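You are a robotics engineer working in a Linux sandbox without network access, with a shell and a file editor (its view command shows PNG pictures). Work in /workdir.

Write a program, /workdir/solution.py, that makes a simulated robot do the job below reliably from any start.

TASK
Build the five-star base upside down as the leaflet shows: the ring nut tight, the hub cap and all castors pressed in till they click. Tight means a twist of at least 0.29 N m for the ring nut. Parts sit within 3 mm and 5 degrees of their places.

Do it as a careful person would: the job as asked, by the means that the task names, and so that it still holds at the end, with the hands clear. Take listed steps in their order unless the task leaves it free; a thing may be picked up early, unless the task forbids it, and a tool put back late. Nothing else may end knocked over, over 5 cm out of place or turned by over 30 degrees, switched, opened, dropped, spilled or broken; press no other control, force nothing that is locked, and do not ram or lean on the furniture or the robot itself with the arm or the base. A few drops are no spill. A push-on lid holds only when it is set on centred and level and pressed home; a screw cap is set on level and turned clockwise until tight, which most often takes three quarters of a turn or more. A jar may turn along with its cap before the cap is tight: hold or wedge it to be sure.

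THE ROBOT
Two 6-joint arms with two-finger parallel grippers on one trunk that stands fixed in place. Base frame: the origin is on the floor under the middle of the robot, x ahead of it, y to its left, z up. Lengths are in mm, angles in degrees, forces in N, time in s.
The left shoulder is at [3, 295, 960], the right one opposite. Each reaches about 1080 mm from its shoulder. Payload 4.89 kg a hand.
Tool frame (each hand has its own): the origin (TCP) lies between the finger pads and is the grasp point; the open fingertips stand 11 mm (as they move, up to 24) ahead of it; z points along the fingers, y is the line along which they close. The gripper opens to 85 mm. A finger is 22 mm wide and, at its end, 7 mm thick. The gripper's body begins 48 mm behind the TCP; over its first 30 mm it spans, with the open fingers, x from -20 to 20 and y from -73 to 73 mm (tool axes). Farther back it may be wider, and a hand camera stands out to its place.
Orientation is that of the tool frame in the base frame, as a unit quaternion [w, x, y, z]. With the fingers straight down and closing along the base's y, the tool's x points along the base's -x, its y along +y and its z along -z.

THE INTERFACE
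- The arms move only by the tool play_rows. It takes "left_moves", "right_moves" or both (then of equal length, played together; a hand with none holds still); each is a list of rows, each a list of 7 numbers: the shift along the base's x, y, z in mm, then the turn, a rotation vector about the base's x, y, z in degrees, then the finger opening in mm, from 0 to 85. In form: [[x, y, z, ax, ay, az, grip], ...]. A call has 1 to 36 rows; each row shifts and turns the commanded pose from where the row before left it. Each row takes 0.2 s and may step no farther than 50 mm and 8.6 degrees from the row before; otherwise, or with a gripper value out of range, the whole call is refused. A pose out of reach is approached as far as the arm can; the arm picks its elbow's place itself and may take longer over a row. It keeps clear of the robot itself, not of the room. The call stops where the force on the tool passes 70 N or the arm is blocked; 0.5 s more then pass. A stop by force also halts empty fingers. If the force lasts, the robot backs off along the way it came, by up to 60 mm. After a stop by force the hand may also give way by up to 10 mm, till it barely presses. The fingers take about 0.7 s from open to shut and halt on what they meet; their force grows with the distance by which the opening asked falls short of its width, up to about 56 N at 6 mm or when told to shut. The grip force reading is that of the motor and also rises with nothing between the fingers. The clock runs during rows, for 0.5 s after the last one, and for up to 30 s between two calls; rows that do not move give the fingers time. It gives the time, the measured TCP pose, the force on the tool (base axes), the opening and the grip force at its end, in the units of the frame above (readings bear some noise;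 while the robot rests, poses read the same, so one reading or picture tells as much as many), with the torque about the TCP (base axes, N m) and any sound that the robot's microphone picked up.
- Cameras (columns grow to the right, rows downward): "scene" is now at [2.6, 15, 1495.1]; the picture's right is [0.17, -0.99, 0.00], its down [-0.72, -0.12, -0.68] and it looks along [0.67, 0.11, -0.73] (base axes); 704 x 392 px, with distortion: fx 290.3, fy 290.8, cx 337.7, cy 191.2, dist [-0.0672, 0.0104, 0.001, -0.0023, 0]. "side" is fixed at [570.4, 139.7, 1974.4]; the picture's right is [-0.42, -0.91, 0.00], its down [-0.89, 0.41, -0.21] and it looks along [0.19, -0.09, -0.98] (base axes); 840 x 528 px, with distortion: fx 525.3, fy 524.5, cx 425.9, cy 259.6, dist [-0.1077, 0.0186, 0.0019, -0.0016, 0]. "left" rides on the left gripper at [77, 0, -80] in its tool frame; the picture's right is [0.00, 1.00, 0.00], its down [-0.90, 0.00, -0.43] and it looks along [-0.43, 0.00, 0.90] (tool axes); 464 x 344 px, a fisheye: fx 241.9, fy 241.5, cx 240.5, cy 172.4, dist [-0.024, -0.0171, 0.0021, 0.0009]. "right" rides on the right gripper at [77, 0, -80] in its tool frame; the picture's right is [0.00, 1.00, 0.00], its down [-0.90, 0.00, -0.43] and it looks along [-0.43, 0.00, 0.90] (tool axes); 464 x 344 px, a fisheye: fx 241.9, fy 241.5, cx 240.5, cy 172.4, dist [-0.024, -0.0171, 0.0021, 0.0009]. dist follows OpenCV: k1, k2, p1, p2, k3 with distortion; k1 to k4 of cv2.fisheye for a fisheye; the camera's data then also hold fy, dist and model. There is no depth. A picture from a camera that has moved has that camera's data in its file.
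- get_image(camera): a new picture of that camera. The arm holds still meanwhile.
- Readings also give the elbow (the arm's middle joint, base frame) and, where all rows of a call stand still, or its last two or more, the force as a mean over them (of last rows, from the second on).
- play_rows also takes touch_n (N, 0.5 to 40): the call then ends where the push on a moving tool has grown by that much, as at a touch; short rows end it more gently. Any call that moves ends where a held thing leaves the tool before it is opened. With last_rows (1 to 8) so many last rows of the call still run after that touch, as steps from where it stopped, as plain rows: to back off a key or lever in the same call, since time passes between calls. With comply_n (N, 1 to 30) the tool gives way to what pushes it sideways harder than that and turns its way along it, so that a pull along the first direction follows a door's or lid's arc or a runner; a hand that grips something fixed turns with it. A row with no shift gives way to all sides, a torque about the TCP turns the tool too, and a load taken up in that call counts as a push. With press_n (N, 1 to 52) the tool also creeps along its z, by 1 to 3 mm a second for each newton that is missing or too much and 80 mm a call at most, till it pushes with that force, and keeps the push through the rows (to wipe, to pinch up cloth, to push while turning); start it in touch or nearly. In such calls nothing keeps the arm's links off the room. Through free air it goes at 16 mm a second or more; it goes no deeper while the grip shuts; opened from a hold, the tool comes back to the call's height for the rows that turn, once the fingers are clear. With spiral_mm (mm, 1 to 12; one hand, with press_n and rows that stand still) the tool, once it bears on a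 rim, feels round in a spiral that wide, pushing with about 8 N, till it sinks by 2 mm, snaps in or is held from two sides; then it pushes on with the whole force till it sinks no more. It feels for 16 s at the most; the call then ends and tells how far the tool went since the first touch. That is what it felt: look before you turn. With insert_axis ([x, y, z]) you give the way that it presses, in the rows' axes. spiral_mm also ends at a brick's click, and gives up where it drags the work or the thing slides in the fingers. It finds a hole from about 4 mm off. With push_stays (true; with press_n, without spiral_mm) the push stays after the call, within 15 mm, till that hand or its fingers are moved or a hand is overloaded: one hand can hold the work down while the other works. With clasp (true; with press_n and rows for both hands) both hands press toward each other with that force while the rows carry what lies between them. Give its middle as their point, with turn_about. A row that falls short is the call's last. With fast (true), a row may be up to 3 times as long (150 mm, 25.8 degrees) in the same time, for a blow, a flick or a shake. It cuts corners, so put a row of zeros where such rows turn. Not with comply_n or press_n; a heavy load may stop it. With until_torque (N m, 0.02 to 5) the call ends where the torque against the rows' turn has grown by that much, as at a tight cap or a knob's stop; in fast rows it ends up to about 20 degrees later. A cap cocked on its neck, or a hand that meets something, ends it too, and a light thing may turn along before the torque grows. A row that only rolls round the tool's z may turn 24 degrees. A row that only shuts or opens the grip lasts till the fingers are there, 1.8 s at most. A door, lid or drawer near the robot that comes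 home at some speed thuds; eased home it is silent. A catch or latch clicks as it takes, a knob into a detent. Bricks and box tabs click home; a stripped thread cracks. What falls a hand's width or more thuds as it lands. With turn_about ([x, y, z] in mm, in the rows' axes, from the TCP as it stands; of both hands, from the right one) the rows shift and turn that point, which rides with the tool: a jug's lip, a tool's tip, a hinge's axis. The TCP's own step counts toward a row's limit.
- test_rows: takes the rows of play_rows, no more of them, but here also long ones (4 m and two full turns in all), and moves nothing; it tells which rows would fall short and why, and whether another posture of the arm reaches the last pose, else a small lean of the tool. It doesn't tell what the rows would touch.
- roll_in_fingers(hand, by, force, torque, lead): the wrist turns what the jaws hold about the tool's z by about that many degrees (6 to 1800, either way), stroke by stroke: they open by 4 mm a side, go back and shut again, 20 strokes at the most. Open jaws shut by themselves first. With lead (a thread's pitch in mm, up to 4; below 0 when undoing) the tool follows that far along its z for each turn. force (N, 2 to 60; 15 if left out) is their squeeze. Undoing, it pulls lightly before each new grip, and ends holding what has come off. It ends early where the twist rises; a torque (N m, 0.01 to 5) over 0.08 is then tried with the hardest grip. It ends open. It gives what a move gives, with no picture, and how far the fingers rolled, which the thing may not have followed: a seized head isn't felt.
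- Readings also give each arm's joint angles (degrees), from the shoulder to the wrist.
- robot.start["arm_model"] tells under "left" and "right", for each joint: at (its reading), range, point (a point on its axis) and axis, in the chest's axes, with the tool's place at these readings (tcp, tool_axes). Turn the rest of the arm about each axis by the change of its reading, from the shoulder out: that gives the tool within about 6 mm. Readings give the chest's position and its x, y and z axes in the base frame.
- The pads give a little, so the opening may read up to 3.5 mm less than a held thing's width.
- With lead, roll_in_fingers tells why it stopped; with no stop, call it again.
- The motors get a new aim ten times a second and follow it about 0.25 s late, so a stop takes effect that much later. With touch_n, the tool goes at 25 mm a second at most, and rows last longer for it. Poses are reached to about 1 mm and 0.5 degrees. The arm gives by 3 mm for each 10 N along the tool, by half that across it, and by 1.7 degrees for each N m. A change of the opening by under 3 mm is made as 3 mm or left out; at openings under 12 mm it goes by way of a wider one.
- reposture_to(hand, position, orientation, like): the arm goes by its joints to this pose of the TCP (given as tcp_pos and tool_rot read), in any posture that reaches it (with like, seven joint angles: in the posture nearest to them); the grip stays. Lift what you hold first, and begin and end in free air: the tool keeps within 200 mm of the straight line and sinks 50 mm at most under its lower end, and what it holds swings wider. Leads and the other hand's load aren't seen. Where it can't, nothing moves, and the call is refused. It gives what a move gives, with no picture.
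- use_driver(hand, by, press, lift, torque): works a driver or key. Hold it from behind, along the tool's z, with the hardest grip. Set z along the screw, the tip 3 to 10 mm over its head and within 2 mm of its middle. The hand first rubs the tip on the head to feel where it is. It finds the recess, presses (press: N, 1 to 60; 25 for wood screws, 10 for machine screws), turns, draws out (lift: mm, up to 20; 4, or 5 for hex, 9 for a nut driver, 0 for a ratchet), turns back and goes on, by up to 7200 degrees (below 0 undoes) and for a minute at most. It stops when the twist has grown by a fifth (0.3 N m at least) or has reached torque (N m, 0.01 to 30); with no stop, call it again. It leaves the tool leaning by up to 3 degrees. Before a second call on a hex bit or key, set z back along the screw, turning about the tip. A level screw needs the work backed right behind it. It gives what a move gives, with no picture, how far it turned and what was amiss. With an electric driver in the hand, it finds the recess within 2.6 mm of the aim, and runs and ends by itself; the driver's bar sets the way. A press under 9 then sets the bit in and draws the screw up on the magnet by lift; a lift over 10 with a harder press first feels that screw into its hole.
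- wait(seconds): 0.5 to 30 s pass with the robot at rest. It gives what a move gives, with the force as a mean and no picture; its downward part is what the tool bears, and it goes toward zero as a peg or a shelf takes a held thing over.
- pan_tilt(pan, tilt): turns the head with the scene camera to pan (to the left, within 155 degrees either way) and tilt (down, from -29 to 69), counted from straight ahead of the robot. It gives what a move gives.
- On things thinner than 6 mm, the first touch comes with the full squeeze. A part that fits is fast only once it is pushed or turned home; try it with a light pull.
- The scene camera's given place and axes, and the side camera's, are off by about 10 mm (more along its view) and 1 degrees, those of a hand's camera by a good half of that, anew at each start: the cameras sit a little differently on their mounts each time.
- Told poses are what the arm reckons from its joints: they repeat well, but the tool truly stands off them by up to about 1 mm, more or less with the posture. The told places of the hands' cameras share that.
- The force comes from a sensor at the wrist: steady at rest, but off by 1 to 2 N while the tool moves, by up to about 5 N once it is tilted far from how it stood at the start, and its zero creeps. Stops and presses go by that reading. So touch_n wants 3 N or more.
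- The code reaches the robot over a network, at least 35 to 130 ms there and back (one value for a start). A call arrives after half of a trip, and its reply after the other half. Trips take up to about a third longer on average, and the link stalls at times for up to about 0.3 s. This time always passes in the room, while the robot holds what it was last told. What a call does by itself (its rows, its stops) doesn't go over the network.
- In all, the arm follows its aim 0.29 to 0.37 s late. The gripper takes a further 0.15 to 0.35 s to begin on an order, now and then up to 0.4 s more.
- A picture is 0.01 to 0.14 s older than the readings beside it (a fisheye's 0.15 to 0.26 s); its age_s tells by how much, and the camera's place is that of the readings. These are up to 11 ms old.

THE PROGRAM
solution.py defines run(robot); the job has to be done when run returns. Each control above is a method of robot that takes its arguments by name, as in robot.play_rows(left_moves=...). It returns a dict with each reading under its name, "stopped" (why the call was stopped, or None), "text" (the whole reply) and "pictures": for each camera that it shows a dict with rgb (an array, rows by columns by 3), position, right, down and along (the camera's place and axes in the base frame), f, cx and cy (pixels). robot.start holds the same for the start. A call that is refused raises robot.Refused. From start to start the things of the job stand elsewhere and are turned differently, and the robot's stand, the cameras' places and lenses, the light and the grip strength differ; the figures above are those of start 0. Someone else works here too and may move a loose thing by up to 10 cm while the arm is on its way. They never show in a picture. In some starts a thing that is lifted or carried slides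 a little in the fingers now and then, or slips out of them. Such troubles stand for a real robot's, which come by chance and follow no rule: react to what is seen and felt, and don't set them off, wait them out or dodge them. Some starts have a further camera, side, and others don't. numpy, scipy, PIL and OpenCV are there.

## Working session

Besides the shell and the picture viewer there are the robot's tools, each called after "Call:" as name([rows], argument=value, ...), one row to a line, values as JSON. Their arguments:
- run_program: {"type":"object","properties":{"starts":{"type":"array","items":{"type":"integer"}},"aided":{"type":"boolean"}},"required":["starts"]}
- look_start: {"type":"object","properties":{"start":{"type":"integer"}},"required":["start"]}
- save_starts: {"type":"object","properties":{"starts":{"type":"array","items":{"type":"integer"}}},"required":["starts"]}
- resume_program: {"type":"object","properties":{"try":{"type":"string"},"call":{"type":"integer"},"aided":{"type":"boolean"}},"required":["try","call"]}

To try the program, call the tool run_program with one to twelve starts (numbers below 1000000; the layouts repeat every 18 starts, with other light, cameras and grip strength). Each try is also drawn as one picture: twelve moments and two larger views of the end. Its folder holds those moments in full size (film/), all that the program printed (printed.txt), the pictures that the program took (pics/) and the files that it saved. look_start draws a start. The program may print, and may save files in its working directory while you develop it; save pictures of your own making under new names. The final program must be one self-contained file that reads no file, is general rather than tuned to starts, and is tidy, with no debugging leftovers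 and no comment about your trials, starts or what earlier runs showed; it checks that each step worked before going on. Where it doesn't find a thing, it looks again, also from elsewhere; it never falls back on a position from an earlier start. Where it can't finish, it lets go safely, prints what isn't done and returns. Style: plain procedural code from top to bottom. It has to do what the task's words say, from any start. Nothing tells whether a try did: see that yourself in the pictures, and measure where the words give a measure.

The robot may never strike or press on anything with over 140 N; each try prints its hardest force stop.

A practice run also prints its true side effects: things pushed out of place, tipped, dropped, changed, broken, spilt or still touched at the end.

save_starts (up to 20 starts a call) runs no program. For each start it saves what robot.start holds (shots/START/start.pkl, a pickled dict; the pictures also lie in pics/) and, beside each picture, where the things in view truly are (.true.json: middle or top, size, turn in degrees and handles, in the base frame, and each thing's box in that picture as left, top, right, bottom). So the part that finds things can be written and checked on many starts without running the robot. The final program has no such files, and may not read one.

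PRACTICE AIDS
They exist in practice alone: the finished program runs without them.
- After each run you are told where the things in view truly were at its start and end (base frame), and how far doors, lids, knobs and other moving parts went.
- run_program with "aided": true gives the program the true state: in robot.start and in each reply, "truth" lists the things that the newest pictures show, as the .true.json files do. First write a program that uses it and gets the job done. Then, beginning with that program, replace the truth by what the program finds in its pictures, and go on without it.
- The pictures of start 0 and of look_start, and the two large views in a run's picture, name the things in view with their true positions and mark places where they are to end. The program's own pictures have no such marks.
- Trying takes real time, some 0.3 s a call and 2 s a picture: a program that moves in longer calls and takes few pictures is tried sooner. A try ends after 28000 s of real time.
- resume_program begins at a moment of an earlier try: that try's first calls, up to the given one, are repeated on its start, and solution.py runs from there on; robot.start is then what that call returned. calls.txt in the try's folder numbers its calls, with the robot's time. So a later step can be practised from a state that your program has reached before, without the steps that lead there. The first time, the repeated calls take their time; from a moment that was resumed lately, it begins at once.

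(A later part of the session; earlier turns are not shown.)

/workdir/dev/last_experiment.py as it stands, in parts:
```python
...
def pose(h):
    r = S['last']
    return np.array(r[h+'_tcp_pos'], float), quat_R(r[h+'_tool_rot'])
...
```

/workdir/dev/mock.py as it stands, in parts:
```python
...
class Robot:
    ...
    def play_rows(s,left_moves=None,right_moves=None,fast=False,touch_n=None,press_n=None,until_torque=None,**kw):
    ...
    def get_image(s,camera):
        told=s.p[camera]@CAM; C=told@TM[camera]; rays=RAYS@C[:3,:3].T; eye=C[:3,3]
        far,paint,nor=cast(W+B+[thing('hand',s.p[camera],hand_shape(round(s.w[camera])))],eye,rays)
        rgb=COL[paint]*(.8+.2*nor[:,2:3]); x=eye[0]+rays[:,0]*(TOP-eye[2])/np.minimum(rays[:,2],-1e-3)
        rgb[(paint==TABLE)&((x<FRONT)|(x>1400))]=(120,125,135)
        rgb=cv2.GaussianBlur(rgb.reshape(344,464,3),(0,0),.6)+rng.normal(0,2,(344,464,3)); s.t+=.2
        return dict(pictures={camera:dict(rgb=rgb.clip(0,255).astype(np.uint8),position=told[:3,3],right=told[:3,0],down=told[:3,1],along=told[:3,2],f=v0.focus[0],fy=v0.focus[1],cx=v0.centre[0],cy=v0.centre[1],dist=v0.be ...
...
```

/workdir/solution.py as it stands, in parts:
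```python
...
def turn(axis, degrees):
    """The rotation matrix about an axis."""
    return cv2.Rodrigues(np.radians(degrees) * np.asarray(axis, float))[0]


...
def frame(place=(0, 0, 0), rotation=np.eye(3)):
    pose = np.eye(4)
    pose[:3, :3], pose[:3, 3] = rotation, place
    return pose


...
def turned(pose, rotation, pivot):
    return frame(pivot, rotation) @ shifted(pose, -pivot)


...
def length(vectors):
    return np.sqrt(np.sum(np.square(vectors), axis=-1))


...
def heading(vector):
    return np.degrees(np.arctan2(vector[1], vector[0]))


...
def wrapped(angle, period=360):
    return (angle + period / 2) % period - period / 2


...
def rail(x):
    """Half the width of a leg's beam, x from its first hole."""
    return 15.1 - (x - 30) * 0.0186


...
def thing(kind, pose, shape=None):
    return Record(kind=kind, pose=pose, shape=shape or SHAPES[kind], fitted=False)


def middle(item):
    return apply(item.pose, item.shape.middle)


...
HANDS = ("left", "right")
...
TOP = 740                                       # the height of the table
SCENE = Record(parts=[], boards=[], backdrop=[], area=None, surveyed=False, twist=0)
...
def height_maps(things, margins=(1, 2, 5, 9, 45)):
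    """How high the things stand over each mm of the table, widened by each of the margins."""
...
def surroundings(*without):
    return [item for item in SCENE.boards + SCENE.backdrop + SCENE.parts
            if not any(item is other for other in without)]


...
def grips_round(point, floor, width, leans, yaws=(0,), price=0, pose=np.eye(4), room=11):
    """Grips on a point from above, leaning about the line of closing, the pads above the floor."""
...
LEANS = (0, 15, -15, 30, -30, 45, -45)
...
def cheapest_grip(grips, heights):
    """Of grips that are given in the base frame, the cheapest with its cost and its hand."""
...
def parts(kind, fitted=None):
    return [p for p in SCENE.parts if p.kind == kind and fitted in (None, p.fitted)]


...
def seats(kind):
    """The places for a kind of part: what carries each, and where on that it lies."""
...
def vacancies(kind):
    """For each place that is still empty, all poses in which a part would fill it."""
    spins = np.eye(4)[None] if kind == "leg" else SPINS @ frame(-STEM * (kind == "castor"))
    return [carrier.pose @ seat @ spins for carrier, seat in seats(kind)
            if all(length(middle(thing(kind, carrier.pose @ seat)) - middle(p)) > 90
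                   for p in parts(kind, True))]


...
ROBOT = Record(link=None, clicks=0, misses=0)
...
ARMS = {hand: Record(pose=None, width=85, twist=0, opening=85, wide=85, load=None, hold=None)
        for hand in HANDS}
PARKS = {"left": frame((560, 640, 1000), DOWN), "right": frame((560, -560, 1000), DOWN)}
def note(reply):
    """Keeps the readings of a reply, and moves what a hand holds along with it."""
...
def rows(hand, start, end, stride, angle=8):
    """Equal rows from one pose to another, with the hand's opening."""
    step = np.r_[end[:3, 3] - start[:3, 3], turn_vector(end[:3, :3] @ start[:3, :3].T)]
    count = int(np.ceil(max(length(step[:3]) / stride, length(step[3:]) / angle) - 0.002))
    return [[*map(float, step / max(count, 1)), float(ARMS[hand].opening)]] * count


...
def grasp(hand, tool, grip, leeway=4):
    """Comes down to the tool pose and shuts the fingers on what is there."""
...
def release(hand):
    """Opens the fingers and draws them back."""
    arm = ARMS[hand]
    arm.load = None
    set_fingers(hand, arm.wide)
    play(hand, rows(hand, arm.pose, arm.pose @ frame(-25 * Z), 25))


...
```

```bash
cd /workdir; cat > tmp/vernier_tail.py <<'E'


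def run(robot):
    ROBOT.link = robot; note(robot.start)
    def truth():
        return [t for t in robot.get_image(camera="scene").get("truth", []) if "star" in t["name"]]
    T = truth(); h = [t for t in T if "hub" in t["name"]][0]
    hub = thing("hub", frame((*h["centre"][:2], TOP), turn(Z, h["yaw"] + 90))); hub.fitted = True
    SCENE.parts = [hub]
    for kind in ("leg", "plate", "nut", "cap", "bush"):
        for carrier, seat in seats(kind):
            SCENE.parts.append(thing(kind, carrier.pose @ seat)); SCENE.parts[-1].fitted = True
    for poses in vacancies("castor"):
        SCENE.parts += [thing("castor", pose) for pose in poses[::max(1, len(poses) // 6)]]
    options = []
    for leg in parts("leg"):
        grips = [g for x in (80, 95, 110) for g in grips_round((x, 0, 22), 9, round(2 * rail(x)), LEANS[:5], (0, 180), pose=leg.pose, room=24)]
        options.append(cheapest_grip(grips, height_maps(surroundings(leg))))
    cost, hand, grip = min(options, key=first); arm = ARMS[hand]
    print("grip", cost, hand, grip.pose[:3, 3])
    grasp(hand, grip.pose, grip, 8); start = last = arm.pose
    D = []
    for k in range(31):
        goal = turned(start, turn(Z, 0.8 + 0.11 * k), hub.pose[:3, 3])
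        note(robot.play_rows(**{hand + "_moves": rows(hand, last, goal, 5)})); last = goal
        T = truth(); H = [t for t in T if "hub" in t["name"]]; L = [t for t in T if "leg" in t["name"]]
        if H and len(L) == 5:
            c, y = np.array(H[0]["centre"][:2], float), H[0]["yaw"]
            D.append([y] + [wrapped(heading(np.array(t["centre"][:2]) - c) - y - 90, 72) for t in L] + [length(np.array(t["centre"][:2]) - c) for t in L])
    release(hand)
    D = np.array(D); flips = np.flatnonzero(np.diff(D[:, 0])) + 1
    print("hub turn", D[:, 0].astype(int).tolist())
    part = D[flips[0]:flips[-1]] if len(flips) > 1 else D
    print("across mm", np.round(np.radians(part[:, 1:6].mean(0)) * 134, 2), "radius", np.round(part[:, 6:].mean(0), 1), "n", len(part))
E
cat tmp/final_v21.py tmp/vernier_tail.py > solution.py
python3 - <<'E'
import numpy as np, pickle, sys
sys.path.insert(0,'/workdir')
import importlib.util
g={}
exec(open('/workdir/solution.py').read(),g)
globals().update(g)
h={"centre":[706,257,777],"yaw":-72}
hub = thing("hub", frame((*h["centre"][:2], TOP), turn(Z, h["yaw"] + 90))); hub.fitted = True
SCENE.parts = [hub]
for kind in ("leg", "plate", "nut", "cap", "bush"):
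    for carrier, seat in seats(kind):
        SCENE.parts.append(thing(kind, carrier.pose @ seat)); SCENE.parts[-1].fitted = True
for poses in vacancies("castor"):
    SCENE.parts += [thing("castor", pose) for pose in poses[::max(1, len(poses) // 6)]]
for p in SCENE.parts[:16]: print(p.kind, middle(p).round())
for hand in HANDS: ARMS[hand].pose=PARKS[hand]
for leg in parts("leg"):
    grips = [g for x in (80, 95, 110) for g in grips_round((x, 0, 22), 9, round(2 * rail(x)), LEANS[:5], (0, 180), pose=leg.pose, room=24)]
    c,hand,g=cheapest_grip(grips, height_maps(surroundings(leg))); print(c,hand,g.pose[:3,3].round(),g.width)
print(wrapped(heading(np.array([1.,1.]))-90,72))
E
```

```text
hub [706. 257. 777.]
leg [834. 298. 755.]
leg [707. 392. 755.]
leg [578. 299. 755.]
leg [626. 148. 755.]
leg [785. 148. 755.]
plate [706. 257. 779.]
nut [706. 257. 803.]
cap [706. 257. 813.]
bush [924. 326. 763.]
bush [707. 486. 763.]
bush [489. 329. 763.]
bush [570.  73. 763.]
bush [839.  71. 763.]
castor [905. 320. 811.]
castor [920. 307. 811.]
0.009431278361922847 left [844. 301. 773.] 27
0.2175682055845749 left [707. 401. 773.] 27
0.012669380589342456 left [597. 293. 773.] 28
0.010789362519942381 right [638. 165. 773.] 28
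0.06477746213037208 left [790. 140. 773.] 27
27.0
```

Call:
resume_program(try="029_start100", call=412, aided=true)

```text
start 100: the program ran to its end; ended at 971 s after 68 calls; force stops 0; side effects: none; picture: runs/030_start100/film.png
truly, at the start (base frame, mm): star base hub middle [779.0, 202.0, 777.0], turned -80.0 degrees; star base leg middle [668.0, 801.0, 764.0], turned 0.0 degrees; castor bush middle [662.0, 25.0, 753.0], turned -37.0 degrees; star base leg middle [668.0, 739.0, 764.0], turned 0.0 degrees; castor bush middle [692.0, -187.0, 762.0], turned 32.0 degrees; star base leg middle [668.0, 677.0, 764.0], turned 0.0 degrees; castor bush middle [550.0, -85.0, 753.0], turned -27.0 degrees; star base leg middle [668.0, 615.0, 764.0], turned 0.0 degrees; castor bush middle [832.0, -308.0, 762.0], turned 93.0 degrees; star base leg middle [668.0, 553.0, 764.0], turned 0.0 degrees; castor bush middle [737.0, -330.0, 762.0], turned 178.0 degrees; clamp plate middle [904.0, 805.0, 758.0], turned -127.0 degrees; soft tread castor middle [603.0, 5.0, 763.0], turned -29.0 degrees; soft tread castor middle [746.0, -49.0, 771.0], turned 158.0 degrees; soft tread castor middle [581.0, -357.0, 766.0], turned -96.0 degrees; soft tread castor middle [824.0, 9.0, 762.0], turned -132.0 degrees
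truly, at the end (base frame, mm): star base hub middle [705.0, 259.0, 777.0], turned -70.0 degrees; star base leg middle [576.0, 294.0, 755.0], turned 166.0 degrees; castor bush middle [918.0, 341.0, 763.0], turned -2.0 degrees; star base leg middle [629.0, 149.0, 755.0], turned -125.0 degrees; castor bush middle [841.0, 75.0, 763.0], turned -34.0 degrees; star base leg middle [702.0, 393.0, 755.0], turned 91.0 degrees; castor bush middle [700.0, 487.0, 763.0], turned 21.0 degrees; star base leg middle [785.0, 151.0, 755.0], turned -54.0 degrees; castor bush middle [485.0, 317.0, 763.0], turned 135.0 degrees; star base leg middle [830.0, 307.0, 755.0], turned 21.0 degrees; castor bush middle [574.0, 72.0, 763.0], turned -142.0 degrees; clamp plate middle [705.0, 259.0, 779.0], turned -160.0 degrees; soft tread castor middle [585.0, 87.0, 797.0], turned 56.0 degrees; soft tread castor middle [920.0, 359.0, 797.0], turned 82.0 degrees; soft tread castor middle [469.0, 326.0, 797.0], turned 150.0 degrees; soft tread castor middle [847.0, 92.0, 797.0], turned 67.0 degrees
grip 0.009431278361922847 left [843.56731762 300.89087259 773.32930656]
hub turn [-72, -72, -72, -72, -72, -72, -72, -72, -72, -72, -72, -72, -72, -72, -72, -72, -72, -72, -71, -71, -71, -71, -71, -71, -71, -71, -71, -71, -71, -71, -70]
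across mm [ 3.21 -0.2   0.08 -1.2   2.82] radius [133.3 133.8 133.7 134.5 134.6] n 12
```

Call:
resume_program(try="029_start102", call=446, aided=true)

```text
start 102: the program ran to its end; ended at 1010 s after 68 calls; force stops 0; side effects: none; picture: runs/031_start102/film.png
truly, at the start (base frame, mm): star base hub middle [901.0, 237.0, 777.0], turned -67.0 degrees; star base leg middle [774.0, 836.0, 764.0], turned 0.0 degrees; castor bush middle [676.0, 62.0, 753.0], turned -50.0 degrees; star base leg middle [774.0, 774.0, 764.0], turned 0.0 degrees; castor bush middle [741.0, -26.0, 762.0], turned -69.0 degrees; star base leg middle [774.0, 712.0, 764.0], turned 0.0 degrees; castor bush middle [694.0, -73.0, 762.0], turned 25.0 degrees; star base leg middle [774.0, 650.0, 764.0], turned 0.0 degrees; castor bush middle [645.0, -298.0, 750.0], turned -64.0 degrees; star base leg middle [774.0, 588.0, 764.0], turned 0.0 degrees; castor bush middle [827.0, -264.0, 762.0], turned -115.0 degrees; clamp plate middle [985.0, 794.0, 758.0], turned -90.0 degrees; soft tread castor middle [790.0, 16.0, 768.0], turned 103.0 degrees; soft tread castor middle [755.0, -107.0, 771.0], turned -21.0 degrees; soft tread castor middle [881.0, -241.0, 771.0], turned 149.0 degrees; soft tread castor middle [920.0, 29.0, 764.0], turned -37.0 degrees
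truly, at the end (base frame, mm): star base hub middle [803.0, 292.0, 777.0], turned -84.0 degrees; star base leg middle [688.0, 359.0, 755.0], turned 149.0 degrees; castor bush middle [1030.0, 321.0, 763.0], turned 163.0 degrees; star base leg middle [704.0, 203.0, 755.0], turned -138.0 degrees; castor bush middle [634.0, 140.0, 763.0], turned -61.0 degrees; star base leg middle [833.0, 422.0, 755.0], turned 77.0 degrees; castor bush middle [854.0, 514.0, 763.0], turned 72.0 degrees; star base leg middle [859.0, 170.0, 755.0], turned -65.0 degrees; castor bush middle [606.0, 407.0, 763.0], turned 26.0 degrees; star base leg middle [937.0, 308.0, 755.0], turned 8.0 degrees; castor bush middle [899.0, 85.0, 763.0], turned -15.0 degrees; clamp plate middle [803.0, 292.0, 779.0], turned 110.0 degrees; soft tread castor middle [905.0, 102.0, 797.0], turned 70.0 degrees; soft tread castor middle [594.0, 420.0, 797.0], turned 135.0 degrees; soft tread castor middle [1032.0, 338.0, 797.0], turned 83.0 degrees; soft tread castor middle [625.0, 156.0, 797.0], turned 117.0 degrees
grip 0.0004572461143722119 left [917.01140789 300.4140715  773.25274573]
hub turn [-85, -85, -85, -85, -85, -85, -85, -85, -85, -85, -85, -85, -85, -85, -85, -85, -85, -85, -85, -85, -85, -85, -84, -84, -84, -84, -84, -84, -84, -84, -84]
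across mm [-0.54 -0.04 -1.04  2.45  1.76] radius [133.7 133.6 133.8 133.7 134.5] n 31
```

```bash
cd /workdir; cp tmp/final_v21.py solution.py; cmp solution.py runs/029_start91/solution.py && echo "same as the program tried on 91-102"; python3 -m py_compile solution.py && echo compiles; grep -c "truth\|DBG" solution.py
```

```text
same as the program tried on 91-102
compiles
0
```

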